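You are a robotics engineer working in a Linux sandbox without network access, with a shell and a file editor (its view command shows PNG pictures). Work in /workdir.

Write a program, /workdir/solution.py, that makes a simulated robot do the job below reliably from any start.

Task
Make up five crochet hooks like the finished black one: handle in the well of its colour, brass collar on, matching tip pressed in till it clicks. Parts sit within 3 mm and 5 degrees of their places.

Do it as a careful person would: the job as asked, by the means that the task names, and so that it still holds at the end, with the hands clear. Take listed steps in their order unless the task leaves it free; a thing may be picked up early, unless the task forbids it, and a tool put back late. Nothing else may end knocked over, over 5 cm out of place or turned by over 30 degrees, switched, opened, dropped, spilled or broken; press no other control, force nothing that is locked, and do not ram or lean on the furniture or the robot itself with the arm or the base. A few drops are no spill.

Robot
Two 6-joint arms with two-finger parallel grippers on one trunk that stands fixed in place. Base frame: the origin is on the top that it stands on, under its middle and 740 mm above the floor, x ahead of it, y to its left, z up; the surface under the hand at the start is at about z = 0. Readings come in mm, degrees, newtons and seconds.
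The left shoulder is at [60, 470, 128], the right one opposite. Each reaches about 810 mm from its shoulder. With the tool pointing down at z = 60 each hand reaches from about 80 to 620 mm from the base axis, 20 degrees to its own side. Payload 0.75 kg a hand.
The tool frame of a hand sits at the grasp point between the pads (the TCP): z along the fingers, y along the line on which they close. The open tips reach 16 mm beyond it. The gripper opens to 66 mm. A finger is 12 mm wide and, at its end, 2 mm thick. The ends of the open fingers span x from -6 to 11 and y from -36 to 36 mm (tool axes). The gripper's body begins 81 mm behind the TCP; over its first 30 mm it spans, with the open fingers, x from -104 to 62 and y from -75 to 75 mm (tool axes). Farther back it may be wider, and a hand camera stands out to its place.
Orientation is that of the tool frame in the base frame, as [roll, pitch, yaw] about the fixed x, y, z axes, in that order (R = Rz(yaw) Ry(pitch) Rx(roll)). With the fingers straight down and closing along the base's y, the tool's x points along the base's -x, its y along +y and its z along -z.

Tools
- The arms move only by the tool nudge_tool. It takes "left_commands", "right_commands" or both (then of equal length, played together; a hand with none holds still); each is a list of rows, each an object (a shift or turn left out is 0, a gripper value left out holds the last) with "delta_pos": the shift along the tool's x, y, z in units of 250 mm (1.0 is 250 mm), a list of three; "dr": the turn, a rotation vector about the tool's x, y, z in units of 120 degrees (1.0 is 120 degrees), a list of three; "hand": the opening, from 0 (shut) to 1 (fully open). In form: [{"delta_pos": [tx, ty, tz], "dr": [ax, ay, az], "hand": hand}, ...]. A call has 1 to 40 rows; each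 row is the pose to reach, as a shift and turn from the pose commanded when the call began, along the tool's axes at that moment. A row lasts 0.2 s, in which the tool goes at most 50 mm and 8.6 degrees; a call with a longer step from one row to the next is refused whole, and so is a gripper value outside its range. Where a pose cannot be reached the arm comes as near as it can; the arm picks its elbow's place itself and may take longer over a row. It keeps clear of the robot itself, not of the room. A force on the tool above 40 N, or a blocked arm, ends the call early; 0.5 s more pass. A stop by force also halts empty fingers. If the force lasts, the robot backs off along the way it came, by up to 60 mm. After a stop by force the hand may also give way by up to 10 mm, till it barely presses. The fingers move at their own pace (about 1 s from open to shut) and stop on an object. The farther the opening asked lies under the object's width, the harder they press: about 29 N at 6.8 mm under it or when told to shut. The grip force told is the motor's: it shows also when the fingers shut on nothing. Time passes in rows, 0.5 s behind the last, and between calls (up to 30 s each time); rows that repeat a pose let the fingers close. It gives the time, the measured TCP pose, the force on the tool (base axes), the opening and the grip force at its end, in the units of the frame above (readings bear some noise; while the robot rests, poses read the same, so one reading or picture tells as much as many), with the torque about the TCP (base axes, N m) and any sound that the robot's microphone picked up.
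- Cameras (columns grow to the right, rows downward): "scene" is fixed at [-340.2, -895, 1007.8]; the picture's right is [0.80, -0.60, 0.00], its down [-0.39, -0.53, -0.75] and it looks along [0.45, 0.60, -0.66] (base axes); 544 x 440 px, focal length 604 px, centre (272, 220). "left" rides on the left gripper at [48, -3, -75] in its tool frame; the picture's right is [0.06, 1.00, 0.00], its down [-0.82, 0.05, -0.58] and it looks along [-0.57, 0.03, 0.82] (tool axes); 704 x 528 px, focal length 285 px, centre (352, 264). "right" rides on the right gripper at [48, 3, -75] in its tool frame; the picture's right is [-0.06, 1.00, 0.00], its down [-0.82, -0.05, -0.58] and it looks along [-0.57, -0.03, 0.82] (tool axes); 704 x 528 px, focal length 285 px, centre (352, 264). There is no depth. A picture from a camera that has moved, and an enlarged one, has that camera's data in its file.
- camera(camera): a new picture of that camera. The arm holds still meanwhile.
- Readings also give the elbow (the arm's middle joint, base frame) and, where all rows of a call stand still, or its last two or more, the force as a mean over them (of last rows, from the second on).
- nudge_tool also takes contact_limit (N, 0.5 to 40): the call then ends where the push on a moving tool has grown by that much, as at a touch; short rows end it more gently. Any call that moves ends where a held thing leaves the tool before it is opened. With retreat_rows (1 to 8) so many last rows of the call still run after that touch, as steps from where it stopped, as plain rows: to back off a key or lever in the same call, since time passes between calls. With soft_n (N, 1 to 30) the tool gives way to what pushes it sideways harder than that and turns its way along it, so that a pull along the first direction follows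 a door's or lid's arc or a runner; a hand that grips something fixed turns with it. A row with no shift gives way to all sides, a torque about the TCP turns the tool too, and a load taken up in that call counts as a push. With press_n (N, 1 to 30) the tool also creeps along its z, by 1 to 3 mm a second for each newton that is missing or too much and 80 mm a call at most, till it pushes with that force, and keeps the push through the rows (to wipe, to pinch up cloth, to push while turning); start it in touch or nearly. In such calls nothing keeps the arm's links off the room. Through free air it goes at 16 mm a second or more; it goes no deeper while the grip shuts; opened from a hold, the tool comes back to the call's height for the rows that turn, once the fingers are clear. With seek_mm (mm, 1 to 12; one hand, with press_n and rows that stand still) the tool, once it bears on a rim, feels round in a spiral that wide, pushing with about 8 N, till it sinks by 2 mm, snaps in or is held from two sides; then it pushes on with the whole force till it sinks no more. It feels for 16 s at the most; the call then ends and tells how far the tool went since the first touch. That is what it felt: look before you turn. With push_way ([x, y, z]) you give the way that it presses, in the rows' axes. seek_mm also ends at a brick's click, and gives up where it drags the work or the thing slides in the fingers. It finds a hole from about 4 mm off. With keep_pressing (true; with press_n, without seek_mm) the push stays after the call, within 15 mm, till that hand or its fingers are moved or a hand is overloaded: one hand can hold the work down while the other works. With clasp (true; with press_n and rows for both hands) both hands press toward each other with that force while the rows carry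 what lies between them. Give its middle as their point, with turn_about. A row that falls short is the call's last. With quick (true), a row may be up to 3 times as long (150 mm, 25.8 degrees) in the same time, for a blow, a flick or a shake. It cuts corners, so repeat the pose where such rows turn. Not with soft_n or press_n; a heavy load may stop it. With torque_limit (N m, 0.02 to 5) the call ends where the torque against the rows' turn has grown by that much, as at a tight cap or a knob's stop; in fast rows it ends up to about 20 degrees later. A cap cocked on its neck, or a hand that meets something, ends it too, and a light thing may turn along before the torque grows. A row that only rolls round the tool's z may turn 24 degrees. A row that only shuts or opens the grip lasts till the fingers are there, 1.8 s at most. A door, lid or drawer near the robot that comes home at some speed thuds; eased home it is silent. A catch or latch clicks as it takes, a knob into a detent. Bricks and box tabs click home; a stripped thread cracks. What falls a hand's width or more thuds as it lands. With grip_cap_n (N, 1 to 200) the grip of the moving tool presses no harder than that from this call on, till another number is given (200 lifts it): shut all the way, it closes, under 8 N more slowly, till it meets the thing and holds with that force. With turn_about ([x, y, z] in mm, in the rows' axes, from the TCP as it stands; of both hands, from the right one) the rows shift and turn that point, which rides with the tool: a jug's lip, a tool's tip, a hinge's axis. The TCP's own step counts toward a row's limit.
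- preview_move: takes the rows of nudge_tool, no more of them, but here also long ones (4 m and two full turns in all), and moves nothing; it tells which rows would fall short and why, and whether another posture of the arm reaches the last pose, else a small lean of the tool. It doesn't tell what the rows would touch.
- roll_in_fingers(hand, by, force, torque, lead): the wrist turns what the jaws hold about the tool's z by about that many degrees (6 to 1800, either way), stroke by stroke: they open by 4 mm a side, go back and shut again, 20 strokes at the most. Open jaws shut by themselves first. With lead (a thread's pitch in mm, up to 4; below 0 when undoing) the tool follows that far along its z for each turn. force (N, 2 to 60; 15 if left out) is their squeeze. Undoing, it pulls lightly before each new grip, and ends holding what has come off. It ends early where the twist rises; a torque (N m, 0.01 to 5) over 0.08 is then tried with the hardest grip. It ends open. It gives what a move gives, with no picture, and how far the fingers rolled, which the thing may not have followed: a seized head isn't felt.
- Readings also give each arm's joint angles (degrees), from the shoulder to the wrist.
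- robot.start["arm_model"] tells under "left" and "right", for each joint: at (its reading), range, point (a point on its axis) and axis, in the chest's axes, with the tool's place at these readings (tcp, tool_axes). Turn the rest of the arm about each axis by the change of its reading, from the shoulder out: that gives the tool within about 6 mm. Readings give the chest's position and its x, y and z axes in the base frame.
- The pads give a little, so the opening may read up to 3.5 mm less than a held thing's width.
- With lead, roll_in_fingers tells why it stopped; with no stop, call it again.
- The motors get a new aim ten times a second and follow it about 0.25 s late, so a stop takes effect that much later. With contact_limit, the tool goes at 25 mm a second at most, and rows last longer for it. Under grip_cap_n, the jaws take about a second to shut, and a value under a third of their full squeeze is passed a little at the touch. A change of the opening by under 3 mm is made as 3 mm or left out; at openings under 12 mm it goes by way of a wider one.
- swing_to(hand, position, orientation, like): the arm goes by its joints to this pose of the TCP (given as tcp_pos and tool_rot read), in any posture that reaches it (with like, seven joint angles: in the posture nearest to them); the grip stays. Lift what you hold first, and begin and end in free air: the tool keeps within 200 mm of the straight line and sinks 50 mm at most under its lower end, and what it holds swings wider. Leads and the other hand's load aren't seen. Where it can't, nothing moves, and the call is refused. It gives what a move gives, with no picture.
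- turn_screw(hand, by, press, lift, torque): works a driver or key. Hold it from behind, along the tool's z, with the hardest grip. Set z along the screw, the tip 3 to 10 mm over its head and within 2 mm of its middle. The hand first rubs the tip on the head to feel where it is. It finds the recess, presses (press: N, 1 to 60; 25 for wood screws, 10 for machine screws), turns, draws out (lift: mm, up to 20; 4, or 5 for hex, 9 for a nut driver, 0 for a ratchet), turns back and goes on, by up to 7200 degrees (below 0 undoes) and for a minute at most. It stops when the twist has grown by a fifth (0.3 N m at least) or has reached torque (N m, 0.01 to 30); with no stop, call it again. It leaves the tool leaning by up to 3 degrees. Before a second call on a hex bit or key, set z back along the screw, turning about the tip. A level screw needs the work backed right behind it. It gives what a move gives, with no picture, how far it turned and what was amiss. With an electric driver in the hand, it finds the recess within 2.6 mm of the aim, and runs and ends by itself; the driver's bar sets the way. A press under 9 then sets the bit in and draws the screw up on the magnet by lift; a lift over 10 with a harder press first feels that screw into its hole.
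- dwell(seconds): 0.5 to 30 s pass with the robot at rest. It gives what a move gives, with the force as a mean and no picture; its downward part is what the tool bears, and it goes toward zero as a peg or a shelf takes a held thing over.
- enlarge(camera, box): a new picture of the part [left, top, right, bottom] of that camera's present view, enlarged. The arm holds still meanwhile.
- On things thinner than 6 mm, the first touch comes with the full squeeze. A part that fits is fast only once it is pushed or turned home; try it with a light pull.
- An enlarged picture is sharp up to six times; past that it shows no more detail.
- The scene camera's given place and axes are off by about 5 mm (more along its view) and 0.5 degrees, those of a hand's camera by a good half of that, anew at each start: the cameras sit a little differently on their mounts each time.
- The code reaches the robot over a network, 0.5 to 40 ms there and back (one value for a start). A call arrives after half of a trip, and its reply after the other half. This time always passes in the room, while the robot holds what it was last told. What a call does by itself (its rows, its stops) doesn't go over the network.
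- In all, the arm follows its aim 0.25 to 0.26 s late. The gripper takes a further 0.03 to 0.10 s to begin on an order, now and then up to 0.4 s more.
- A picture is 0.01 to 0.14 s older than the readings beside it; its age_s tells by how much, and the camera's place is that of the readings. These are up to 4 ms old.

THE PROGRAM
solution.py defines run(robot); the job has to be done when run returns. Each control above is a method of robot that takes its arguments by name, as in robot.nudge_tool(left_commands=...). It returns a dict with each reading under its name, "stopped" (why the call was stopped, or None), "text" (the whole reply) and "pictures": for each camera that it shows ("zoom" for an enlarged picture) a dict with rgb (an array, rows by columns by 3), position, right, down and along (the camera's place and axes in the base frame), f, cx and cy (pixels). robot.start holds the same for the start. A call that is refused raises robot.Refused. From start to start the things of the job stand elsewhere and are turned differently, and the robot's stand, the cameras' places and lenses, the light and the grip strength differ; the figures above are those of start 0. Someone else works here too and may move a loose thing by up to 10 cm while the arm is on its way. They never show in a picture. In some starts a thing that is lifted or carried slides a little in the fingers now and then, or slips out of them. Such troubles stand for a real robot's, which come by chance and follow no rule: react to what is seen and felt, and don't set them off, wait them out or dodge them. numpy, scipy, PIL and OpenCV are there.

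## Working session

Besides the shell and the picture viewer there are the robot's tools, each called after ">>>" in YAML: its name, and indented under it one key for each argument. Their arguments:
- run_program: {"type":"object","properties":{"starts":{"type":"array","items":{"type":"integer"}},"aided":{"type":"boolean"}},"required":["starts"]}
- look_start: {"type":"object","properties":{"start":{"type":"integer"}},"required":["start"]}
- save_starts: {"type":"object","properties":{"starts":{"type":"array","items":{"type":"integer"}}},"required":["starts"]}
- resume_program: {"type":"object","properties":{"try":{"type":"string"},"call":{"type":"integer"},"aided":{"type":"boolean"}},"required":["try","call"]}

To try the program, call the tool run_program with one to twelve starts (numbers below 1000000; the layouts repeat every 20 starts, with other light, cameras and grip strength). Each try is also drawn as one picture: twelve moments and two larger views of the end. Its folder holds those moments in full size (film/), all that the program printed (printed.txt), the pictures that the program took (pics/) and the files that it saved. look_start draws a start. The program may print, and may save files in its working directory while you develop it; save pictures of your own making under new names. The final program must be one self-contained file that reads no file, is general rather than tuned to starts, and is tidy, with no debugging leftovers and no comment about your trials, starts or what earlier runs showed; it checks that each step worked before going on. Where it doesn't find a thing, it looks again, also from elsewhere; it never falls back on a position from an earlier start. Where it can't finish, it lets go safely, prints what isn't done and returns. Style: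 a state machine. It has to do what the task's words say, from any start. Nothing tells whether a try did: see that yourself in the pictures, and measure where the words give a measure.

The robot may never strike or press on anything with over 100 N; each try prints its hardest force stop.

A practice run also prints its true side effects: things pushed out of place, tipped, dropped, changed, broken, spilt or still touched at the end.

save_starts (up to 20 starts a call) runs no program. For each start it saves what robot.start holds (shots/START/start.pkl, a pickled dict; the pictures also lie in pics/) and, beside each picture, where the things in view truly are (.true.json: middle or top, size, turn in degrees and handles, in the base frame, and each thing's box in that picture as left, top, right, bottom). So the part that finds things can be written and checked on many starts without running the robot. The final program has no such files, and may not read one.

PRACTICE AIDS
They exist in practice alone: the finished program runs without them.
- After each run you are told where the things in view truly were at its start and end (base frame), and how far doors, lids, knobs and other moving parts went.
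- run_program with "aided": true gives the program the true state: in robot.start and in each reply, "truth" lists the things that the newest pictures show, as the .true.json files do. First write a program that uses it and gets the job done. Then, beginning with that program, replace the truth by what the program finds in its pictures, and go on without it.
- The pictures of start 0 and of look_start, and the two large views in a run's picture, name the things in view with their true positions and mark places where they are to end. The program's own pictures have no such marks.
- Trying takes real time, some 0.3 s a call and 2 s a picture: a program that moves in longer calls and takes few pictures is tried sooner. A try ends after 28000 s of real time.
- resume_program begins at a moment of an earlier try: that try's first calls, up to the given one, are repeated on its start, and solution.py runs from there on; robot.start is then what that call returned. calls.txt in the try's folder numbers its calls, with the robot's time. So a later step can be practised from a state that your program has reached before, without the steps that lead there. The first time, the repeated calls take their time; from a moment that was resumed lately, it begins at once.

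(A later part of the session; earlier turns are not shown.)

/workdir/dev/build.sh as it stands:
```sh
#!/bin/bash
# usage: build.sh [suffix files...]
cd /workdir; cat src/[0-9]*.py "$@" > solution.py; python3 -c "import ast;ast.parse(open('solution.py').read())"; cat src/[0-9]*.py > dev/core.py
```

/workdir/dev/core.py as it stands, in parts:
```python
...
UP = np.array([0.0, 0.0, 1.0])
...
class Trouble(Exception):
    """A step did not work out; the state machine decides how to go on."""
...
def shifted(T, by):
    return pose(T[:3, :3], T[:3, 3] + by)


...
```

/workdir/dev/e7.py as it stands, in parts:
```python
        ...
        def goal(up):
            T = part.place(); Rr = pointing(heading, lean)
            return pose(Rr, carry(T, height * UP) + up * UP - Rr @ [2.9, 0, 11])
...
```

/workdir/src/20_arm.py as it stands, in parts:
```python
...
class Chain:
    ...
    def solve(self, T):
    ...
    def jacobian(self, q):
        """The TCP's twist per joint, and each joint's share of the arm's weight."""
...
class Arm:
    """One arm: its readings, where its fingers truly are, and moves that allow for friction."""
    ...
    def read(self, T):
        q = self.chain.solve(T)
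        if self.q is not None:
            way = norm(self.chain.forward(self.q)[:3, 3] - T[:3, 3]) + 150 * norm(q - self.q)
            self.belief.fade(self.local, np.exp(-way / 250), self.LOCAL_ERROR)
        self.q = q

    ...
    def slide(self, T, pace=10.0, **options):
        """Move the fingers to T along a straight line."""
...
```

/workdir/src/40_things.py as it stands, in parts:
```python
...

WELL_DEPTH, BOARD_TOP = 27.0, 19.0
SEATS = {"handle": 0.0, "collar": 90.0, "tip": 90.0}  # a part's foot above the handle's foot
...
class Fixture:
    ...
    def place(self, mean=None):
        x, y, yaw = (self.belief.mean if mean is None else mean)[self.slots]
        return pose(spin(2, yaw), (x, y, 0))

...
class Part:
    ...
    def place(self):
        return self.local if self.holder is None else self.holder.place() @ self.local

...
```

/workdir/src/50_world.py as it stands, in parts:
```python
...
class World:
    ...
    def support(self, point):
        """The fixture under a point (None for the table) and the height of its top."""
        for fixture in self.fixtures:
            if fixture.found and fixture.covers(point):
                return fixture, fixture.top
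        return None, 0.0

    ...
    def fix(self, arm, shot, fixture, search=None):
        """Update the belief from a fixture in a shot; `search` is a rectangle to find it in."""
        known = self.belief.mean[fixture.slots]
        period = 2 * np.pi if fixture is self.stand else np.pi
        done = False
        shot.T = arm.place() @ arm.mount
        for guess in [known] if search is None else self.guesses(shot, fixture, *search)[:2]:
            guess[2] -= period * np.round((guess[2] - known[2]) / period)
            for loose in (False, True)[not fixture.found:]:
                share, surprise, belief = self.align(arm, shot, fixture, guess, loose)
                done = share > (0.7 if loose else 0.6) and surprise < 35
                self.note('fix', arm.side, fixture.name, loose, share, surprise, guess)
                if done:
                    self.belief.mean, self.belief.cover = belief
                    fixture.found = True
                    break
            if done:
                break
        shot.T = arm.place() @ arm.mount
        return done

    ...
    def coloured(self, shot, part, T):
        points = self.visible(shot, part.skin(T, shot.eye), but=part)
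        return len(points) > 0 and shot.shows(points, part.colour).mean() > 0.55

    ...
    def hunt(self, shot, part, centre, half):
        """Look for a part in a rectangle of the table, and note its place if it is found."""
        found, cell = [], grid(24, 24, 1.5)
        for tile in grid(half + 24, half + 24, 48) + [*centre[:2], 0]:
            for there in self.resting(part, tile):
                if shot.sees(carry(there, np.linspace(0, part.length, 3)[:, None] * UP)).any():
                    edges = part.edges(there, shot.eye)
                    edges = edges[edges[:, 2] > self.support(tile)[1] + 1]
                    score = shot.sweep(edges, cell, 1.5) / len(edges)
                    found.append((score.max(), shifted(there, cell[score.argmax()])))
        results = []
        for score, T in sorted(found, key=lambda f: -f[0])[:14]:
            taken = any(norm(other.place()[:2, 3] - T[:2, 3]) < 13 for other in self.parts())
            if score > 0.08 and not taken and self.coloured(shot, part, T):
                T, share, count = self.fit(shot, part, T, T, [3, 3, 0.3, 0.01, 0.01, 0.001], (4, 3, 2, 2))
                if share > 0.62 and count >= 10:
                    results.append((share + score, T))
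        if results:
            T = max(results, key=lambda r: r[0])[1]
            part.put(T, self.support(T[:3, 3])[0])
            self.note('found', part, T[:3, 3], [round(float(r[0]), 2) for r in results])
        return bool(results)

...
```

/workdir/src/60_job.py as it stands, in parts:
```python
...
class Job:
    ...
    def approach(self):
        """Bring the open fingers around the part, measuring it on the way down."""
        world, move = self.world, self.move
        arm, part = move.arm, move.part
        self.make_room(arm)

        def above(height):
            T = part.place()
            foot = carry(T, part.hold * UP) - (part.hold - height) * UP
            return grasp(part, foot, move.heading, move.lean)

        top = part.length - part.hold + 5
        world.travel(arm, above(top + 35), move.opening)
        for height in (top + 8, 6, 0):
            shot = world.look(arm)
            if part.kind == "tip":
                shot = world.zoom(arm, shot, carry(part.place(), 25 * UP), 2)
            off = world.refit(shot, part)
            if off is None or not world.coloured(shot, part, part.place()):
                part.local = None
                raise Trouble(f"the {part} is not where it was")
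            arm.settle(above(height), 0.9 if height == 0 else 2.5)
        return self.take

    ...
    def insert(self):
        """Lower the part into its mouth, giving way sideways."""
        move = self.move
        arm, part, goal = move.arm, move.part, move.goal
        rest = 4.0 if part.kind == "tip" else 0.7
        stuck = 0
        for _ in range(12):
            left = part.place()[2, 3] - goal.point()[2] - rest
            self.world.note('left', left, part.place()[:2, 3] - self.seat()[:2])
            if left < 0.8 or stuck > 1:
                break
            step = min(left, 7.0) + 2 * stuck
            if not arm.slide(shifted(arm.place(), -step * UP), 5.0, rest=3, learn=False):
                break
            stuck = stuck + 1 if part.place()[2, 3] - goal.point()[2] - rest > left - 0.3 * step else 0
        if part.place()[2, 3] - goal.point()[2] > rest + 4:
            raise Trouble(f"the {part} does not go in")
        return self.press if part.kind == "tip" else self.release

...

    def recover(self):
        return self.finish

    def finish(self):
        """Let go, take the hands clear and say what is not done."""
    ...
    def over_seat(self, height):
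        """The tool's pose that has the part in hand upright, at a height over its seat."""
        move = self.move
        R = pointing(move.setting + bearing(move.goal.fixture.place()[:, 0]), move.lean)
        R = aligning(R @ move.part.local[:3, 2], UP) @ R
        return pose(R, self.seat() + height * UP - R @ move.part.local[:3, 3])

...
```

```bash
cd /workdir/runs; echo S0; grep -n -B7 TROUBLE 012_start0/log.txt | cut -c1-170; echo S1; grep "tip" 012_start1/log.txt | grep -v "tip board" | head -4 | cut -c1-170; grep "fix" 012_start1/log.txt | head -12 | cut -c1-120; echo S2; grep -B32 TROUBLE 012_start2/log.txt | cut -c1-180; grep -E "plan|check " 012_start2/log.txt | grep -v STATE | cut -c1-100
```

```text
S0
340-   travel left 353.55 [24.3  37.17]
341-    mv l t 229.6 n 15 at [274.21 192.01 172.8 ] lag [-0.28  1.92 -0.55 -0.01  0.58 -0.1 ] F [  6.9 -11.    4.2] w 34.5 0.0   
342-   fix left handle board False 1.0 1.49 [317.94 187.23   1.4 ]
343-   fit v035.jpg purple handle share 0.57 75 bias -0.51 [-0.78  3.85 -0.3 ] [-0.91 -1.35  0.  ]
344-    mv l t 232.1 n 9 at [270.57 197.02 147.16] lag [-0.23  0.21 -0.21 -0.04  0.34 -0.18] F [ 1.4 -1.6  6.4] w 34.5 0.0   
345-   fix left handle board False 1.0 2.74 [318.18 187.31   1.4 ]
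346-   fit v036.jpg purple handle share 0.45 78 bias -0.84 [-0.78  0.14 -0.49] [-1.68 -2.25 -0.  ]
347:   TROUBLE the purple handle is not where it was
S1
   fit v004.jpg yellow tip share 0.29 28 bias 0.19 [0.26 0.73 0.  ] [-0.01  0.01 -0.  ]
   fix left stand True 0.0 0.51 [394.     3.5   -1.48]
   fix left stand True 0.0 0.52 [237.   160.5    0.65]
   fix left tip board True 0.73 0.97 [255.   184.5   -0.16]
   fix left handle board True 1.0 0.16 [279.5 168.5   1.4]
   fix right stand True 0.0 0.9 [ 271.5  -335.5     1.85]
   fix right stand True 0.0 4.5 [ 233.5  -388.5     1.61]
   fix right stand True 0.99 1.12 [ 300.5  -141.      0.37]
   fix right stand False 0.99 3.86 [ 312.05 -129.62    0.36]
   fix left stand False 0.99 0.86 [ 313.83 -129.87    0.4 ]
   fix left handle board False 1.0 1.89 [283.89 174.01   1.43]
   fix left tip board False 1.0 0.32 [248.68 179.62  -0.14]
   fix left tip board False 0.61 13.95 [248.22 179.92  -0.14]
S2
    mv r t 480.3 n 5 at [ 259.08 -415.42   37.8 ] lag [-0.2  -0.43  0.14  0.15 -0.01 -0.09] F [ 1.1 -1.1  6.7] w 34.7 0.1   
   STATE take ('right', 'brass collar')
    mv r t 482.1 n 4 at [ 258.48 -415.91   36.5 ] lag [-0.21 -0.06  0.14  0.04  0.03 -0.03] F [-4.5 -1.5  2.5] w 16.0 21.7   
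    mv r t 484.4 n 9 at [ 258.04 -416.57   66.54] lag [-0.49  1.13  0.79  0.18 -0.2  -0.34] F [ 0.   0.1 -9. ] w 16.0 21.9   
   fix right tip board False 1.0 0.26 [ 311.26 -425.77    1.4 ]
   fit v073.jpg brass collar share 1.0 26 bias -0.01 [-0.02 -0.13  0.38] [ 0.34 -0.44  0.  ]
   held brass collar [ 1.58 -0.12  9.95] [ 0.   -0.01 -1.  ]
   STATE carry ('right', 'brass collar')
   travel right 360.94 [26.4  37.16]
    mv r t 488.4 n 16 at [ 276.53 -164.55  171.83] lag [-0.19 -0.06  1.04  0.13 -0.5   0.09] F [ -7.  -11.   -5.3] w 16.0 21.6   
   fix right stand False 0.87 0.66 [ 261.02 -144.76    2.58]
   fit v074.jpg brass collar share 1.0 26 bias -0.04 [-0.19  0.02  0.54] [-0.06  0.43 -0.  ]
   held brass collar [ 1.38 -0.1  10.5 ] [-0.   -0.01 -1.  ]
   fit v074.jpg green handle share 1.0 52 bias -0.18 [ 0.15 -0.09 -0.18] [-0.1   0.28  0.  ]
    mv r t 490.8 n 8 at [ 276.18 -165.7   149.06] lag [ 0.15  1.52 -0.28  0.08  0.51 -0.03] F [7.1 9.  3.9] w 16.0 21.9   
   fix right stand False 0.83 1.0 [ 261.01 -144.71    2.58]
   fit v075.jpg brass collar share 1.0 26 bias -0.06 [ 0.02 -0.01  0.02] [ 0.05  0.06 -0.  ]
   held brass collar [ 1.39 -0.11 10.52] [-0.   -0.01 -1.  ]
   fit v075.jpg green handle share 0.97 31 bias -0.35 [ 0.21  0.04 -0.33] [-0.06  0.15  0.  ]
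    mv r t 492.6 n 5 at [ 275.95 -166.32  140.38] lag [ 0.13  1.48 -0.01  0.01  0.28 -0.03] F [7.4 9.  2.8] w 16.0 22.0   
   fix right stand False 0.74 0.34 [ 260.98 -144.68    2.58]
    mv r t 494.2 n 5 at [ 275.85 -165.99  133.58] lag [ 0.13 -0.18  0.22  0.04 -0.05 -0.08] F [1.1 1.9 5.9] w 16.0 22.0   
    mv r t 495.8 n 5 at [ 275.97 -165.99  135.18] lag [ 0.21  1.61  0.9   0.03 -0.22 -0.1 ] F [-1.3 -1.  -7.6] w 16.0 21.9   
    mv r t 497.3 n 5 at [ 276.76 -166.61  135.38] lag [ 0.06  1.57 -0.02  0.14  0.37 -0.14] F [5.8 9.6 2.4] w 16.0 21.8   
   STATE insert ('right', 'brass collar')
   left 14.15 [ 0.12 -0.41]
    mv r t 499.1 n 6 at [ 278.02 -165.21  130.06] lag [ 0.02 -0.13 -0.39  0.16  0.34 -0.11] F [ 3.3  6.5 15. ] w 16.0 21.8   
   left 8.83 [1.43 1.08]
    mv r t 500.8 n 6 at [ 279.7  -162.9   129.47] lag [-0.01 -0.67 -0.63  0.2   0.42 -0.17] F [ 2.5  5.2 19.2] w 16.0 21.9   
   left 8.22 [3.29 3.66]
    mv r t 503.1 n 9 at [ 280.76 -160.49  127.17] lag [-0.   -0.67 -0.67  0.34  0.57 -0.24] F [ 2.5  5.5 20.5] w 16.2 22.6   
   left 5.91 [4.49 6.33]
   TROUBLE the brass collar does not go in
   plan right green handle green 6.33 30.0 60.0 285.0
   check green handle [ 0.44  0.01 -0.63]
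   plan left blue handle blue 6.95 30.0 330.0 105.0
   check blue handle [-0.28  0.35 -1.18]
   plan left yellow handle None 12.32 0.0 315.0 30.0
   check yellow handle [-0.82 -0.96 -0.28]
   plan right yellow handle yellow 6.26 30.0 60.0 285.0
   check yellow handle [ 0.42  0.05 -0.55]
   plan left red handle None 12.35 0.0 330.0 30.0
   check red handle [-0.55  0.58 -0.93]
   plan right red handle red 6.4 30.0 60.0 285.0
   check red handle [ 0.23  0.06 -0.96]
   plan left purple handle purple 13.55 36.0 285.0 75.0
   check purple handle [-0.5   0.47 -1.03]
   plan right brass collar purple 1.56 0.0 30.0 210.0
   check brass collar [ 0.92 -0.02 -3.59]
   plan right brass collar blue 0.01 0.0 0.0 270.0
   check brass collar [ 0.52  0.24 -0.9 ]
   plan right brass collar green 0.0 0.0 15.0 270.0
```

```bash
cd /workdir/runs; cat > ../dev/mont.py <<'E'
import sys,cv2,numpy as np
# mont.py cols scale file[:x0,y0,x1,y1] ...
cols=int(sys.argv[1]); sc=float(sys.argv[2]); ims=[]
for a in sys.argv[3:]:
    f,*c=a.split(':'); im=cv2.imread(f)
    if c: x0,y0,x1,y1=map(int,c[0].split(',')); im=im[y0:y1,x0:x1]
    ims.append(cv2.resize(im,None,fx=sc,fy=sc,interpolation=cv2.INTER_AREA if sc<1 else cv2.INTER_CUBIC))
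h=max(i.shape[0] for i in ims); w=max(i.shape[1] for i in ims)
ims=[np.pad(i,((0,h-i.shape[0]),(0,w-i.shape[1]),(0,0))) for i in ims]
while len(ims)%cols: ims.append(ims[0]*0)
cv2.imwrite('/tmp/a.png',np.vstack([np.hstack(ims[i:i+cols]) for i in range(0,len(ims),cols)]))
E
grep -E "found purple handle" -B3 012_start0/log.txt | cut -c1-150; python3 ../dev/mont.py 2 1.3 012_start0/v035.jpg:330,0,730,340 012_start0/v036.jpg:330,0,730,340 012_start2/v074.jpg:300,100,700,440 012_start2/v075.jpg:300,200,700,540
```

```text
   found blue handle [358.5  149.08   5.96] [1.26, 1.16, 1.2]
   fit v001.jpg purple handle share 0.73 55 bias 0.1 [ 0.36 -0.17  0.03] [-0.27  0.14 -0.  ]
   fit v001.jpg purple handle share 0.87 69 bias 0.34 [-1.03 -2.14  0.07] [-0.61  0.48 -0.  ]
   found purple handle [273.97 192.86  19.07] [1.03, 1.17]
```

View /tmp/a.png

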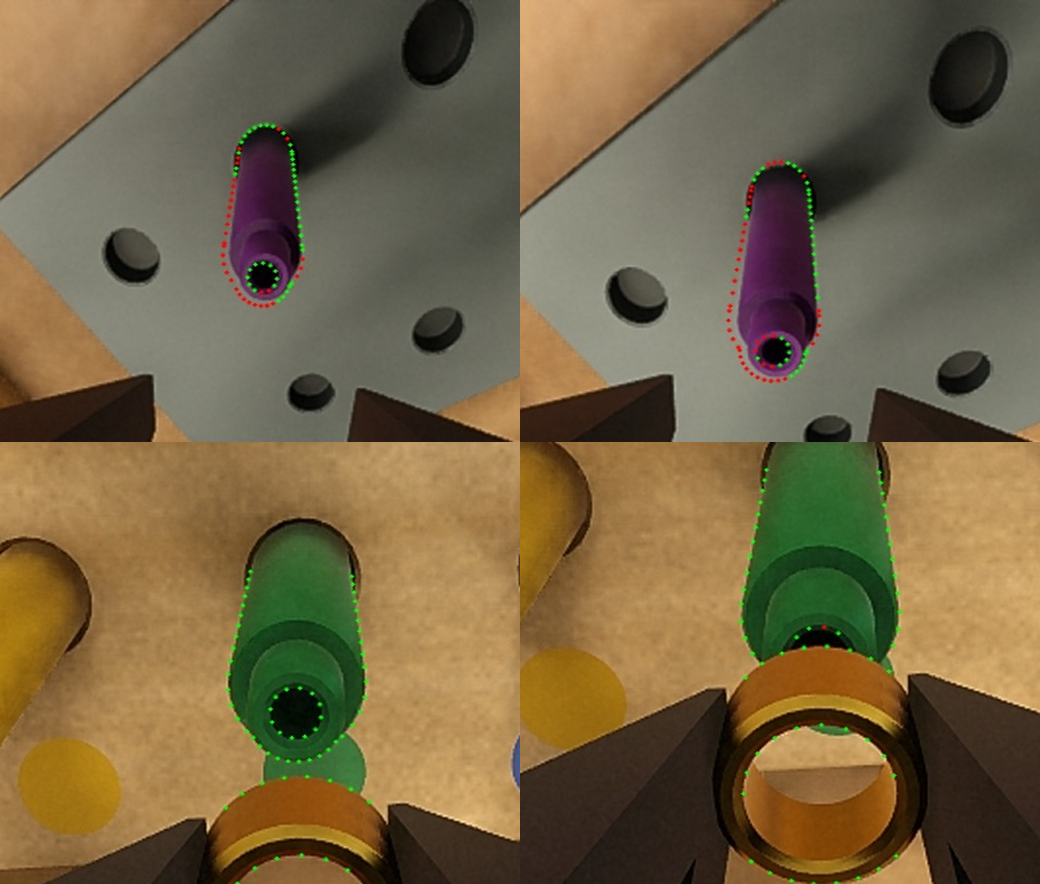

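```bash
cd /workdir; python3 - <<'E'
p='src/40_things.py'; s=open(p).read()
s=s.replace("27.0, 19.0","28.0, 19.0"); open(p,'w').write(s)
p='src/50_world.py'; s=open(p).read()
s=s.replace("""                done = share > (0.7 if loose else 0.6) and surprise < 35""","""                done = share > (0.85 if not fixture.found else 0.7 if loose else 0.6) and surprise < 35""")
s=s.replace("results.append((share + score, T))","results.append((share + score + 0.25 * (T[2, 3] < self.support(T[:3, 3])[1] - 5), T))")
open(p,'w').write(s)
p='src/60_job.py'; s=open(p).read()
s=s.replace("""            if off is None or not world.coloured(shot, part, part.place()):
                part.local = None
                raise Trouble(f"the {part} is not where it was")
""","""            if off is None or not world.coloured(shot, part, part.place()):
                last, part.local = part.place()[:3, 3], None
                world.hunt(shot, part, last, 110)
                raise Trouble(f"the {part} is not where it was")
""")
s=s.replace("""            step = min(left, 7.0) + 2 * stuck
            if not arm.slide(shifted(arm.place(), -step * UP), 5.0, rest=3, learn=False):""","""            step = min(left, 2.5 if left + rest > goal.depth - 4 else 7.0) + 2 * stuck
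            if not arm.slide(self.over_seat(left + rest - step), 5.0, rest=3, learn=False):""")
s=s.replace("for _ in range(12):\n            left","for _ in range(16):\n            left")
s=s.replace("""    def recover(self):
        return self.finish""","""    def recover(self):
        if self.troubles > 3 or any(arm.held for arm in self.world.arms):
            return self.finish
        return self.choose""")
open(p,'w').write(s)
E
cat >> dev/dbg.py <<'E'
_MOVES = []
_follow = Arm.follow
def _dfollow(self, postures, pace=32.0, rest=2, opening=None, learn=True, **o):
    q0, c0, sy = self.q.copy(), self.chain.solve(self.aim), self.synced
    r = _follow(self, postures, pace, rest, opening, learn, **o)
    _MOVES.append(dict(side=self.side, q0=q0, c0=c0, q1=self.q.copy(), c1=self.chain.solve(self.aim), via=np.array(postures), pace=pace, rest=rest, learn=learn, ok=r and sy, way=self.way.copy(), load=self.chain.jacobian(self.q)[1], J=self.chain.jacobian(self.q)[0], F=self.force, t=self.reply['time']))
    return r
Arm.follow = _dfollow
_run = run
def run(robot):
    try: _run(robot)
    finally: pickle.dump(_MOVES, open('moves.pkl', 'wb'))
E
dev/build.sh dev/dbg.py
```

```text
(no output)
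```

>>> run_program:
  starts: [0,1,2,3]

```text
start 0: the program ran to its end; ended at 522 s after 347 calls; force stops 0; side effects: hook collar is still touched; picture: runs/013_start0/film.png
truly, at the start (base frame, mm): hook stand middle [258.0, -5.0, 20.0], turned -11.0 degrees; hook handle middle [363.0, 209.0, 57.0], turned -99.0 degrees; brass collar middle [261.0, -327.0, 25.0], turned -82.0 degrees; hook handle middle [279.0, 254.0, 57.0], turned -99.0 degrees; brass collar middle [268.0, -374.0, 25.0], turned -82.0 degrees; hook handle middle [260.0, 135.0, 57.0], turned -99.0 degrees; brass collar middle [274.0, -422.0, 25.0], turned -82.0 degrees; hook handle middle [353.0, 150.0, 57.0], turned -99.0 degrees; brass collar middle [281.0, -469.0, 25.0], turned -82.0 degrees; hook handle middle [269.0, 194.0, 57.0], turned -99.0 degrees; brass collar middle [288.0, -517.0, 25.0], turned -82.0 degrees; hook tip middle [339.0, -413.0, 46.0], turned -82.0 degrees; hook tip middle [398.0, -440.0, 46.0], turned -82.0 degrees; hook tip middle [349.0, -482.0, 46.0], turned -82.0 degrees; hook tip middle [329.0, -343.0, 46.0], turned -82.0 degrees; hook tip middle [388.0, -370.0, 46.0], turned -82.0 degrees
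truly, at the end (base frame, mm): hook stand middle [258.0, -5.0, 20.0], turned -11.0 degrees; hook handle middle [142.0, 30.0, 62.0], turned -171.0 degrees; brass collar middle [190.0, 20.0, 107.0], turned -34.0 degrees; hook handle middle [190.0, 21.0, 62.0], turned -141.0 degrees; brass collar middle [327.0, -515.0, 257.0], turned -112.0 degrees; hook handle middle [237.0, 12.0, 62.0], turned -111.0 degrees; brass collar middle [237.0, 12.0, 107.0], turned -21.0 degrees; hook handle middle [283.0, 2.0, 62.0], turned -111.0 degrees; brass collar middle [284.0, 2.0, 107.0], turned -17.0 degrees; hook handle middle [330.0, -7.0, 62.0], turned -96.0 degrees; brass collar middle [331.0, -7.0, 107.0], turned -33.0 degrees; hook tip middle [339.0, -413.0, 46.0], turned -82.0 degrees; hook tip middle [398.0, -440.0, 46.0], turned -82.0 degrees; hook tip middle [348.0, -482.0, 46.0], turned -82.0 degrees; hook tip middle [329.0, -343.0, 46.0], turned -82.0 degrees; hook tip middle [388.0, -370.0, 46.0], turned -82.0 degrees
approach: the brass collar is not where it was
insert: the brass collar does not go in
not done: the collar of the red hook
not done: the tip of the red hook
not done: the tip of the yellow hook
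not done: the tip of the green hook
not done: the tip of the blue hook
not done: the tip of the purple hook

start 1: the program ran to its end; ended at 338 s after 192 calls; force stops 0; side effects: hook handle purple is still touched; picture: runs/013_start1/film.png
truly, at the start (base frame, mm): hook stand middle [309.0, -131.0, 20.0], turned 23.0 degrees; hook handle middle [329.0, 197.0, 57.0], turned -98.0 degrees; brass collar middle [213.0, -324.0, 25.0], turned -85.0 degrees; hook handle middle [244.0, 239.0, 57.0], turned -98.0 degrees; brass collar middle [217.0, -371.0, 25.0], turned -85.0 degrees; hook handle middle [228.0, 120.0, 57.0], turned -98.0 degrees; brass collar middle [221.0, -419.0, 25.0], turned -85.0 degrees; hook handle middle [321.0, 137.0, 57.0], turned -98.0 degrees; brass collar middle [225.0, -467.0, 25.0], turned -85.0 degrees; hook handle middle [236.0, 179.0, 57.0], turned -98.0 degrees; brass collar middle [228.0, -515.0, 25.0], turned -85.0 degrees; hook tip middle [285.0, -414.0, 46.0], turned -85.0 degrees; hook tip middle [343.0, -445.0, 46.0], turned -85.0 degrees; hook tip middle [291.0, -484.0, 46.0], turned -85.0 degrees; hook tip middle [280.0, -344.0, 46.0], turned -85.0 degrees; hook tip middle [337.0, -375.0, 46.0], turned -85.0 degrees
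truly, at the end (base frame, mm): hook stand middle [309.0, -131.0, 20.0], turned 23.0 degrees; hook handle middle [194.0, -167.0, 62.0], turned -89.0 degrees; brass collar middle [213.0, -324.0, 25.0], turned -85.0 degrees; hook handle middle [238.0, -149.0, 62.0], turned -90.0 degrees; brass collar middle [217.0, -371.0, 25.0], turned -85.0 degrees; hook handle middle [281.0, -129.0, 62.0], turned -90.0 degrees; brass collar middle [221.0, -419.0, 25.0], turned -85.0 degrees; hook handle middle [326.0, -111.0, 62.0], turned -104.0 degrees; brass collar middle [225.0, -467.0, 25.0], turned -85.0 degrees; hook handle middle [317.0, 515.0, 234.0], turned -71.0 degrees; brass collar middle [228.0, -515.0, 25.0], turned -85.0 degrees; hook tip middle [285.0, -414.0, 46.0], turned -85.0 degrees; hook tip middle [343.0, -445.0, 46.0], turned -85.0 degrees; hook tip middle [291.0, -484.0, 46.0], turned -85.0 degrees; hook tip middle [280.0, -344.0, 46.0], turned -85.0 degrees; hook tip middle [337.0, -375.0, 46.0], turned -85.0 degrees
insert: the purple handle does not go in
not done: the collar of the red hook
not done: the tip of the red hook
not done: the collar of the yellow hook
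not done: the tip of the yellow hook
not done: the collar of the green hook
not done: the tip of the green hook
not done: the collar of the blue hook
not done: the tip of the blue hook
not done: the handle of the purple hook
not done: the collar of the purple hook
not done: the tip of the purple hook

start 2: the program ran to its end; ended at 599 s after 395 calls; force stops 0; side effects: none; picture: runs/013_start2/film.png
truly, at the start (base frame, mm): hook stand middle [255.0, -142.0, 20.0], turned 149.0 degrees; hook handle middle [375.0, 227.0, 57.0], turned -84.0 degrees; brass collar middle [269.0, -318.0, 25.0], turned -99.0 degrees; hook handle middle [282.0, 247.0, 57.0], turned -84.0 degrees; brass collar middle [261.0, -366.0, 25.0], turned -99.0 degrees; hook handle middle [295.0, 128.0, 57.0], turned -84.0 degrees; brass collar middle [253.0, -413.0, 25.0], turned -99.0 degrees; hook handle middle [381.0, 168.0, 57.0], turned -84.0 degrees; brass collar middle [246.0, -460.0, 25.0], turned -99.0 degrees; hook handle middle [289.0, 188.0, 57.0], turned -84.0 degrees; brass collar middle [238.0, -508.0, 25.0], turned -99.0 degrees; hook tip middle [317.0, -423.0, 46.0], turned -99.0 degrees; hook tip middle [366.0, -467.0, 46.0], turned -99.0 degrees; hook tip middle [306.0, -492.0, 46.0], turned -99.0 degrees; hook tip middle [329.0, -354.0, 46.0], turned -99.0 degrees; hook tip middle [377.0, -398.0, 46.0], turned -99.0 degrees
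truly, at the end (base frame, mm): hook stand middle [255.0, -142.0, 20.0], turned 149.0 degrees; hook handle middle [351.0, -214.0, 62.0], turned -96.0 degrees; brass collar middle [187.0, -115.0, 107.0], turned -130.0 degrees; hook handle middle [310.0, -190.0, 62.0], turned -79.0 degrees; brass collar middle [310.0, -190.0, 107.0], turned -71.0 degrees; hook handle middle [269.0, -165.0, 62.0], turned -72.0 degrees; brass collar middle [253.0, -413.0, 25.0], turned -99.0 degrees; hook handle middle [227.0, -140.0, 62.0], turned -161.0 degrees; brass collar middle [228.0, -140.0, 107.0], turned -42.0 degrees; hook handle middle [187.0, -115.0, 62.0], turned -145.0 degrees; brass collar middle [269.0, -165.0, 107.0], turned -27.0 degrees; hook tip middle [317.0, -423.0, 46.0], turned -99.0 degrees; hook tip middle [366.0, -467.0, 46.0], turned -99.0 degrees; hook tip middle [306.0, -492.0, 46.0], turned -99.0 degrees; hook tip middle [329.0, -354.0, 46.0], turned -99.0 degrees; hook tip middle [377.0, -398.0, 46.0], turned -99.0 degrees
choose: no arm can take a collar to its place
choose: no arm can take a collar to its place
choose: no arm can take a collar to its place
choose: no arm can take a collar to its place
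not done: the collar of the red hook
not done: the tip of the red hook
not done: the tip of the yellow hook
not done: the tip of the green hook
not done: the tip of the blue hook
not done: the tip of the purple hook

start 3: the program ran to its end; ended at 132 s after 74 calls; force stops 0; side effects: hook handle red is still touched; picture: runs/013_start3/film.png
truly, at the start (base frame, mm): hook stand middle [245.0, -170.0, 20.0], turned -161.0 degrees; hook handle middle [384.0, 216.0, 57.0], turned -84.0 degrees; brass collar middle [263.0, -335.0, 25.0], turned -92.0 degrees; hook handle middle [291.0, 235.0, 57.0], turned -84.0 degrees; brass collar middle [261.0, -383.0, 25.0], turned -92.0 degrees; hook handle middle [304.0, 116.0, 57.0], turned -84.0 degrees; brass collar middle [260.0, -431.0, 25.0], turned -92.0 degrees; hook handle middle [390.0, 156.0, 57.0], turned -84.0 degrees; brass collar middle [258.0, -479.0, 25.0], turned -92.0 degrees; hook handle middle [297.0, 176.0, 57.0], turned -84.0 degrees; brass collar middle [256.0, -527.0, 25.0], turned -92.0 degrees; hook tip middle [325.0, -433.0, 46.0], turned -92.0 degrees; hook tip middle [378.0, -470.0, 46.0], turned -92.0 degrees; hook tip middle [322.0, -503.0, 46.0], turned -92.0 degrees; hook tip middle [327.0, -363.0, 46.0], turned -92.0 degrees; hook tip middle [381.0, -400.0, 46.0], turned -92.0 degrees
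truly, at the end (base frame, mm): hook stand middle [245.0, -170.0, 20.0], turned -161.0 degrees; hook handle middle [319.0, 515.0, 238.0], turned -84.0 degrees; brass collar middle [263.0, -335.0, 25.0], turned -92.0 degrees; hook handle middle [291.0, 235.0, 57.0], turned -84.0 degrees; brass collar middle [261.0, -383.0, 25.0], turned -92.0 degrees; hook handle middle [271.0, -173.0, 62.0], turned -64.0 degrees; brass collar middle [260.0, -431.0, 25.0], turned -92.0 degrees; hook handle middle [390.0, 156.0, 57.0], turned -84.0 degrees; brass collar middle [258.0, -479.0, 25.0], turned -92.0 degrees; hook handle middle [297.0, 176.0, 57.0], turned -84.0 degrees; brass collar middle [256.0, -527.0, 25.0], turned -92.0 degrees; hook tip middle [325.0, -433.0, 46.0], turned -92.0 degrees; hook tip middle [378.0, -470.0, 46.0], turned -92.0 degrees; hook tip middle [322.0, -503.0, 46.0], turned -92.0 degrees; hook tip middle [327.0, -363.0, 46.0], turned -92.0 degrees; hook tip middle [381.0, -400.0, 46.0], turned -92.0 degrees
insert: the red handle does not go in
not done: the handle of the red hook
not done: the collar of the red hook
not done: the tip of the red hook
not done: the handle of the yellow hook
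not done: the collar of the yellow hook
not done: the tip of the yellow hook
not done: the collar of the green hook
not done: the tip of the green hook
not done: the handle of the blue hook
not done: the collar of the blue hook
not done: the tip of the blue hook
not done: the handle of the purple hook
not done: the collar of the purple hook
not done: the tip of the purple hook
```

```bash
cd /workdir; ls; ls src dev; wc -l src/*; cat src/10_geometry.py src/20_arm.py
```

```text
dev
pics
runs
shots
solution.py
src
start0
dev:
a1.py
a2.py
base.py
build.sh
c1.py
c2.py
c3.py
c4.py
c5.py
core.py
dbg.py
e1.py
e2.py
e3.py
e4.py
e5.py
e6.py
e7.py
kin.py
lay.pkl
mont.py
old_sysid.py
plot.py
res.pkl
t1.py
vis0.py

src:
10_geometry.py
20_arm.py
30_vision.py
40_things.py
50_world.py
60_job.py
   95 src/10_geometry.py
  266 src/20_arm.py
  186 src/30_vision.py
  127 src/40_things.py
  280 src/50_world.py
  338 src/60_job.py
 1292 total
"""Make up five crochet hooks: handle into its well, collar on, tip pressed home.

The hand cameras measure everything against edge models of the stand, the two boards and the
parts. The same pictures keep a calibration of each arm up to date. Lengths are in mm, angles in
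radians unless a name or a comment says degrees.
"""
import itertools

import cv2
import numpy as np
from scipy.spatial import ConvexHull

UP = np.array([0.0, 0.0, 1.0])
DEG = np.pi / 180


class Trouble(Exception):
    """A step did not work out; the state machine decides how to go on."""


# ---------------------------------------------------------------- geometry

def norm(v):
    return np.linalg.norm(v, axis=-1)


def unit(v):
    v = np.asarray(v, float)
    return v / np.maximum(norm(v), 1e-9)[..., None]


def rotation(vector):
    return cv2.Rodrigues(np.array(vector, float))[0]


def rotation_vector(R):
    return cv2.Rodrigues(np.ascontiguousarray(R, float))[0].ravel()


def spin(axis, angle):
    """Rotation matrices about the x, y or z axis (0, 1, 2), for one angle or many."""
    R = np.zeros(np.shape(angle) + (3, 3))
    i, j = (axis + 1) % 3, (axis + 2) % 3
    R[..., axis, axis] = 1
    R[..., i, i] = R[..., j, j] = np.cos(angle)
    R[..., j, i] = np.sin(angle)
    R[..., i, j] = -np.sin(angle)
    return R


def pose(R=np.eye(3), p=(0, 0, 0)):
    T = np.eye(4)
    T[:3, :3], T[:3, 3] = R, p
    return T


def inverse(T):
    return pose(T[:3, :3].T, -T[:3, :3].T @ T[:3, 3])


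def twist(x):
    return pose(rotation(x[3:]), x[:3])


def shifted(T, by):
    return pose(T[:3, :3], T[:3, 3] + by)


def carry(T, points):
    return np.asarray(points, float) @ T[:3, :3].T + T[:3, 3]


def pointing(heading, lean=0.0):
    """The tool's axes with the fingers down, leaning forward along the heading."""
    return spin(2, heading) @ spin(1, np.pi - lean)


def bearing(v):
    return np.arctan2(v[1], v[0])


def angle_between(a, b):
    return np.arccos(np.clip(unit(a) @ unit(b), -1, 1))


def aligning(a, b):
    """The smallest rotation that takes direction a to direction b."""
    return rotation(unit(np.cross(a, b) + [1e-12, 0, 0]) * angle_between(a, b))


def grid(half_x, half_y, step):
    """Level shifts that cover a rectangle."""
    xs, ys = (np.arange(-int(h / step), int(h / step) + 1) * step for h in (half_x, half_y))
    return np.stack(np.meshgrid(xs, ys, [0.0]), -1).reshape(-1, 3)


# ---------------------------------------------------------------- the arms

class Chain:
    """Kinematics of one arm: waist, shoulder, elbow, forearm roll, wrist pitch, tool roll."""

    LOW = np.array([-165, -70, 20, -150, 12, -168]) * DEG
    HIGH = np.array([165, 76, 155, 150, 120, 168]) * DEG

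    def __init__(self, start, side):
        model = start["arm_model"][side]
        points = np.array([model["point"][i] for i in (1, 3, 5)] + [model["tcp"]])
        self.shoulder = points[0] + start["chest position"]
        self.upper, self.fore, self.hand = norm(np.diff(points, axis=0))

    def links(self, q):
        """Forearm axes, tool axes, elbow, wrist and TCP, for one posture or many."""
        waist = spin(2, q[..., 0])
        forearm = waist @ spin(1, q[..., 1] + q[..., 2]) @ spin(2, q[..., 3])
        tool = forearm @ spin(1, q[..., 4]) @ spin(2, q[..., 5])
        elbow = self.shoulder + self.upper * (waist @ spin(1, q[..., 1]))[..., 2]
        wrist = elbow + self.fore * forearm[..., 2]
        return forearm, tool, elbow, wrist, wrist + self.hand * tool[..., 2]

    def forward(self, q):
        _, tool, _, _, tcp = self.links(q)
        return pose(tool, tcp)

    def solve(self, T):
        d = T[:3, 3] - self.hand * T[:3, 2] - self.shoulder
        cosine = (d @ d - self.upper ** 2 - self.fore ** 2) / (2 * self.upper * self.fore)
        elbow = np.arccos(np.clip(cosine, -1, 1))
        shoulder = np.arctan2(norm(d[:2]), d[2]) - np.arctan2(
            self.fore * np.sin(elbow), self.upper + self.fore * np.cos(elbow))
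        R = (spin(2, bearing(d)) @ spin(1, shoulder + elbow)).T @ T[:3, :3]
        return np.array([bearing(d), shoulder, elbow, np.arctan2(R[1, 2], R[0, 2]),
                         np.arccos(np.clip(R[2, 2], -1, 1)), np.arctan2(R[2, 1], -R[2, 0])])

    def slack(self, q):
        """How far the posture is inside the joints' working range."""
        return min((q - self.LOW).min(), (self.HIGH - q).min())

    def jacobian(self, q):
        """The TCP's twist per joint, and each joint's share of the arm's weight."""
        forearm, tool, elbow, wrist, tcp = self.links(q)
        level = spin(2, q[0])[:, 1]
        axes = np.array([UP, level, level, forearm[:, 2], forearm[:, 1], tool[:, 2]])
        pivots = np.array([self.shoulder, self.shoulder, elbow, wrist, wrist, wrist])
        masses = ((0.8, (self.shoulder + elbow) / 2, 2), (0.7, (elbow + wrist) / 2, 3),
                  (0.8, (wrist + tcp) / 2 - 10 * tool[:, 0], 5))
        load = sum(mass * (np.cross(UP, centre - pivots) * axes).sum(1) * (np.arange(6) < joints)
                   for mass, centre, joints in masses) / 100
        return np.vstack([np.cross(axes, tcp - pivots).T, axes.T]), load


class Friction:
    """Learns how far each joint comes to rest from its command, by the way it last moved."""

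    def __init__(self):
        self.value = np.tile([0.0, 1.0], (6, 1))
        self.cover = np.tile(np.diag([(0.3 * DEG) ** 2, 0.25 ** 2]), (6, 1, 1))

    @staticmethod
    def terms(load, way):
        half = np.array([0.13, 0.175 * abs(load[1]), 0.45, 0.17, 0.32, 0.25]) * DEG
        return np.stack([np.ones(6), half * (np.array([0, 1, 0, 0, 0, 0]) - way)], 1)

    def lag(self, load, way):
        return (self.terms(load, way) * self.value).sum(1)

    def learn(self, load, way, lag, pushed):
        for j, h in enumerate(self.terms(load, way)):
            if pushed[j]:
                self.cover[j] += np.diag([(0.1 * DEG) ** 2, 0.03 ** 2])
                gain = self.cover[j] @ h / (h @ self.cover[j] @ h + (0.12 * DEG) ** 2)
                self.value[j] += gain * (lag[j] - h @ self.value[j])
                self.value[j, 1] = np.clip(self.value[j, 1], 0.4, 2.0)
                self.cover[j] -= np.outer(gain, h @ self.cover[j])


class Belief:
    """Mean and covariance of the arms' calibration and of the fixtures' places."""

    def __init__(self):
        self.mean, self.cover = np.zeros(0), np.zeros((0, 0))

    def add(self, spread):
        slots = len(self.mean) + np.arange(len(spread))
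        self.mean = np.r_[self.mean, np.zeros(len(spread))]
        self.cover = np.pad(self.cover, (0, len(spread)))
        self.loosen(slots, spread)
        return slots

    def loosen(self, slots, spread):
        self.cover[slots, slots] += np.square(spread)

    def fade(self, slots, keep, spread):
        self.mean[slots] *= keep
        self.cover[slots] *= keep
        self.cover[:, slots] *= keep
        self.loosen(slots, np.sqrt(1 - keep ** 2) * spread)


class Arm:
    """One arm: its readings, where its fingers truly are, and moves that allow for friction."""

    FULL_OPENING = 66.0
    LOCAL_ERROR = np.array([0.9, 0.9, 0.9, 0.005, 0.005, 0.005])

    def __init__(self, robot, side, belief):
        self.robot, self.side, self.belief = robot, side, belief
        self.chain, self.friction = Chain(robot.start, side), Friction()
        self.offsets = belief.add([0.03] * 6)
        self.sags = belief.add([1e-5, 0.002, 0.004, 0.007, 0.004, 1e-5])
        self.tool = belief.add([1.0, 1.0, 1.0, 0.006, 0.006, 0.006])
        self.local = belief.add(self.LOCAL_ERROR)
        self.q = self.held = None
        self.take(robot.start)
        self.aim = self.chain.forward(self.q)
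        self.way, self.synced = np.zeros(6), False
        self.read_mount = inverse(self.aim) @ camera_pose(robot.start["pictures"][side])
        self.mount = self.read_mount

    def take(self, reply):
        roll, pitch, yaw = np.array(reply[self.side + "_tool_rot"]) * DEG
        self.reply = reply
        self.opening = float(reply[self.side + "_grip_width"])
        self.force = np.array(reply[self.side + "_wrist_force"], float)
        self.read(pose(spin(2, yaw) @ spin(1, pitch) @ spin(0, roll), reply[self.side + "_tcp_pos"]))

    def read(self, T):
        q = self.chain.solve(T)
        if self.q is not None:
            way = norm(self.chain.forward(self.q)[:3, 3] - T[:3, 3]) + 150 * norm(q - self.q)
            self.belief.fade(self.local, np.exp(-way / 250), self.LOCAL_ERROR)
        self.q = q

    def bend(self, q, mean):
        return mean[self.offsets] + mean[self.sags] * self.chain.jacobian(q)[1]

    def place(self, mean=None):
        """Where the fingers truly are."""
        mean = self.belief.mean if mean is None else mean
        return (self.chain.forward(self.q + self.bend(self.q, mean))
                @ twist(mean[self.tool] + mean[self.local]))

    def sensitivity(self, mean):
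        """The fingers' twist, in base axes, per value of the belief."""
        jacobian, load = self.chain.jacobian(self.q + self.bend(self.q, mean))
        H = np.zeros((6, len(mean)))
        H[:, self.offsets], H[:, self.sags] = jacobian, jacobian * load
        H[:, self.tool] = H[:, self.local] = np.kron(np.eye(2), self.place(mean)[:3, :3])
        return H

    def posture(self, T):
        """The joint readings at which the fingers truly are at T."""
        mean = self.belief.mean
        q = self.chain.solve(T @ inverse(twist(mean[self.tool] + mean[self.local])))
        return q - self.bend(q - mean[self.offsets], mean)

    def send(self, aims, opening=None, **options):
        """Play tool poses as rows. Returns False if the call ended early."""
        for first in range(0, len(aims), 20):
            rows = []
            for T in aims[first:first + 20]:
                step = inverse(self.aim) @ T
                rows.append({"delta_pos": (step[:3, 3] / 250).tolist(),
                             "dr": (rotation_vector(step[:3, :3]) / (120 * DEG)).tolist()})
                if opening is not None:
                    rows[-1]["hand"] = opening / self.FULL_OPENING
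            self.take(self.robot.nudge_tool(**{self.side + "_commands": rows}, **options))
            self.aim = T
            if self.reply["stopped"] or "out of reach" in self.reply["text"]:
                self.lose_aim()
                return False
        return True

    def lose_aim(self):
        """The robot has changed its command by itself; go by the readings until the next sync."""
        self.aim = self.chain.forward(self.q - self.friction.lag(self.chain.jacobian(self.q)[1], self.way))
        self.synced = False

    def sync(self):
        """In free air, command the present aim in absolute terms, so that it is known exactly."""
        if not self.synced:
            R = self.aim[:3, :3]
            angles = np.array([np.arctan2(R[2, 1], R[2, 2]), -np.arcsin(R[2, 0]), np.arctan2(R[1, 0], R[0, 0])])
            try:
                self.take(self.robot.swing_to(hand=self.side, position=self.aim[:3, 3].tolist(),
                                              orientation=(angles / DEG).tolist(),
                                              like=list(self.reply[self.side + "_joint angles"])))
                self.synced = not self.reply["stopped"]
            except self.robot.Refused:
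                pass

    def follow(self, postures, pace=32.0, rest=2, opening=None, learn=True, **options):
        """Go through postures (as read), at most `pace` mm a row, taking up the joints' play."""
        aims, q, command = [], self.q, self.chain.solve(self.aim)
        for goal in postures:
            pushed = np.abs(goal - q) > 0.03 * DEG
            self.way = np.where(pushed, np.sign(goal - q), self.way)
            for point, speed in ((q, 40.0), (goal, pace)):
                load = self.chain.jacobian(point)[1]
                wanted = np.where(pushed, point - self.friction.lag(load, self.way), command)
                aims += self.between(command, wanted, speed, point is goal)
                command = wanted
            q = goal
        aims += [self.chain.forward(command)] * (rest + (not aims))
        done = self.send(aims, opening, **options)
        if done and learn and self.synced:
            self.friction.learn(load, self.way, self.q - command, pushed)
        return done

    def between(self, a, b, pace, eased):
        """Rows from one commanded posture to the next; long stretches start and end gently."""
        _, tool, _, _, tcp = self.chain.links(np.linspace(a, b, 9))
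        turns = [norm(rotation_vector(R.T @ S)) for R, S in zip(tool, tool[1:])]
        rows = 8 * max(norm(np.diff(tcp, axis=0)).max() / pace, max(turns) / (7 * DEG))
        if rows < 0.005:
            return []
        speeds = np.ones(int(np.ceil(rows)))
        if eased and rows > 1.5:
            speeds = np.r_[0.3, 0.6, speeds[1:], 0.6, 0.3]
        return [self.chain.forward(a + (b - a) * s) for s in np.cumsum(speeds) / speeds.sum()]

    def slide(self, T, pace=10.0, **options):
        """Move the fingers to T along a straight line."""
        here = self.place()
        turn = rotation_vector(T[:3, :3] @ here[:3, :3].T)
        shift = T[:3, 3] - here[:3, 3]
        count = int(norm(shift) / 15) + 1
        postures = [self.posture(pose(rotation(turn * s) @ here[:3, :3], here[:3, 3] + shift * s))
                    for s in np.arange(1, count + 1) / count]
        if min(self.chain.slack(q) for q in postures) < min(-4 * DEG, self.chain.slack(self.q)):
            raise Trouble("out of reach")
        return self.follow(postures, pace, **options)

    def settle(self, T, within, rounds=3):
        """Slide to T, and correct until the fingers are within so many mm of it sideways."""
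        for _ in range(rounds):
            if not self.slide(T, rest=3):
                raise Trouble("the arm was stopped")
            error = self.place()[:3, 3] - T[:3, 3]
            if norm(error[:2]) < within and error[2] < 2 * within:
                break
            T = shifted(T, -0.3 * UP)

    def grip(self, opening, rows=3, **options):
        return self.send([self.aim] * rows, opening, **options)

    def balls(self, q, opening, held=None):
        """Spheres (centres per posture, radii) around the hand, what it holds, and the arm."""
        hand = [(0, y, -95, 22) for y in (-58, -35, -12, 12, 35, 58)]
        hand += [(44, 0, -90, 21), (-48, 0, -115, 25), (-90, 0, -118, 29), (0, 0, -135, 40),
                 (0, 0, -180, 40)]
        for x, out, z, radius in ((3, 1.5, 11, 5), (2, 3.5, 1, 8), (1, 7, -14, 12), (-9, 13, -36, 13),
                                  (6, 13, -36, 13), (-14, 15, -57, 15), (14, 15, -57, 15)):
            hand += [(x, side * (opening / 2 + out), z, radius) for side in (-1, 1)]
        hand = np.array(hand + ([] if held is None else list(held)), float)
        _, tool, elbow, wrist, tcp = self.chain.links(q + self.bend(q[0], self.belief.mean))
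        along = np.linspace(0, 1, 6)[:, None]
        centres = [tcp[:, None] + hand[:, :3] @ tool.transpose(0, 2, 1),
                   elbow[:, None] + along * (wrist - elbow)[:, None],
                   self.chain.shoulder + along * (elbow - self.chain.shoulder)[:, None]]
        return np.concatenate(centres, 1), np.r_[hand[:, 3], [42] * 6, [55] * 6]
```

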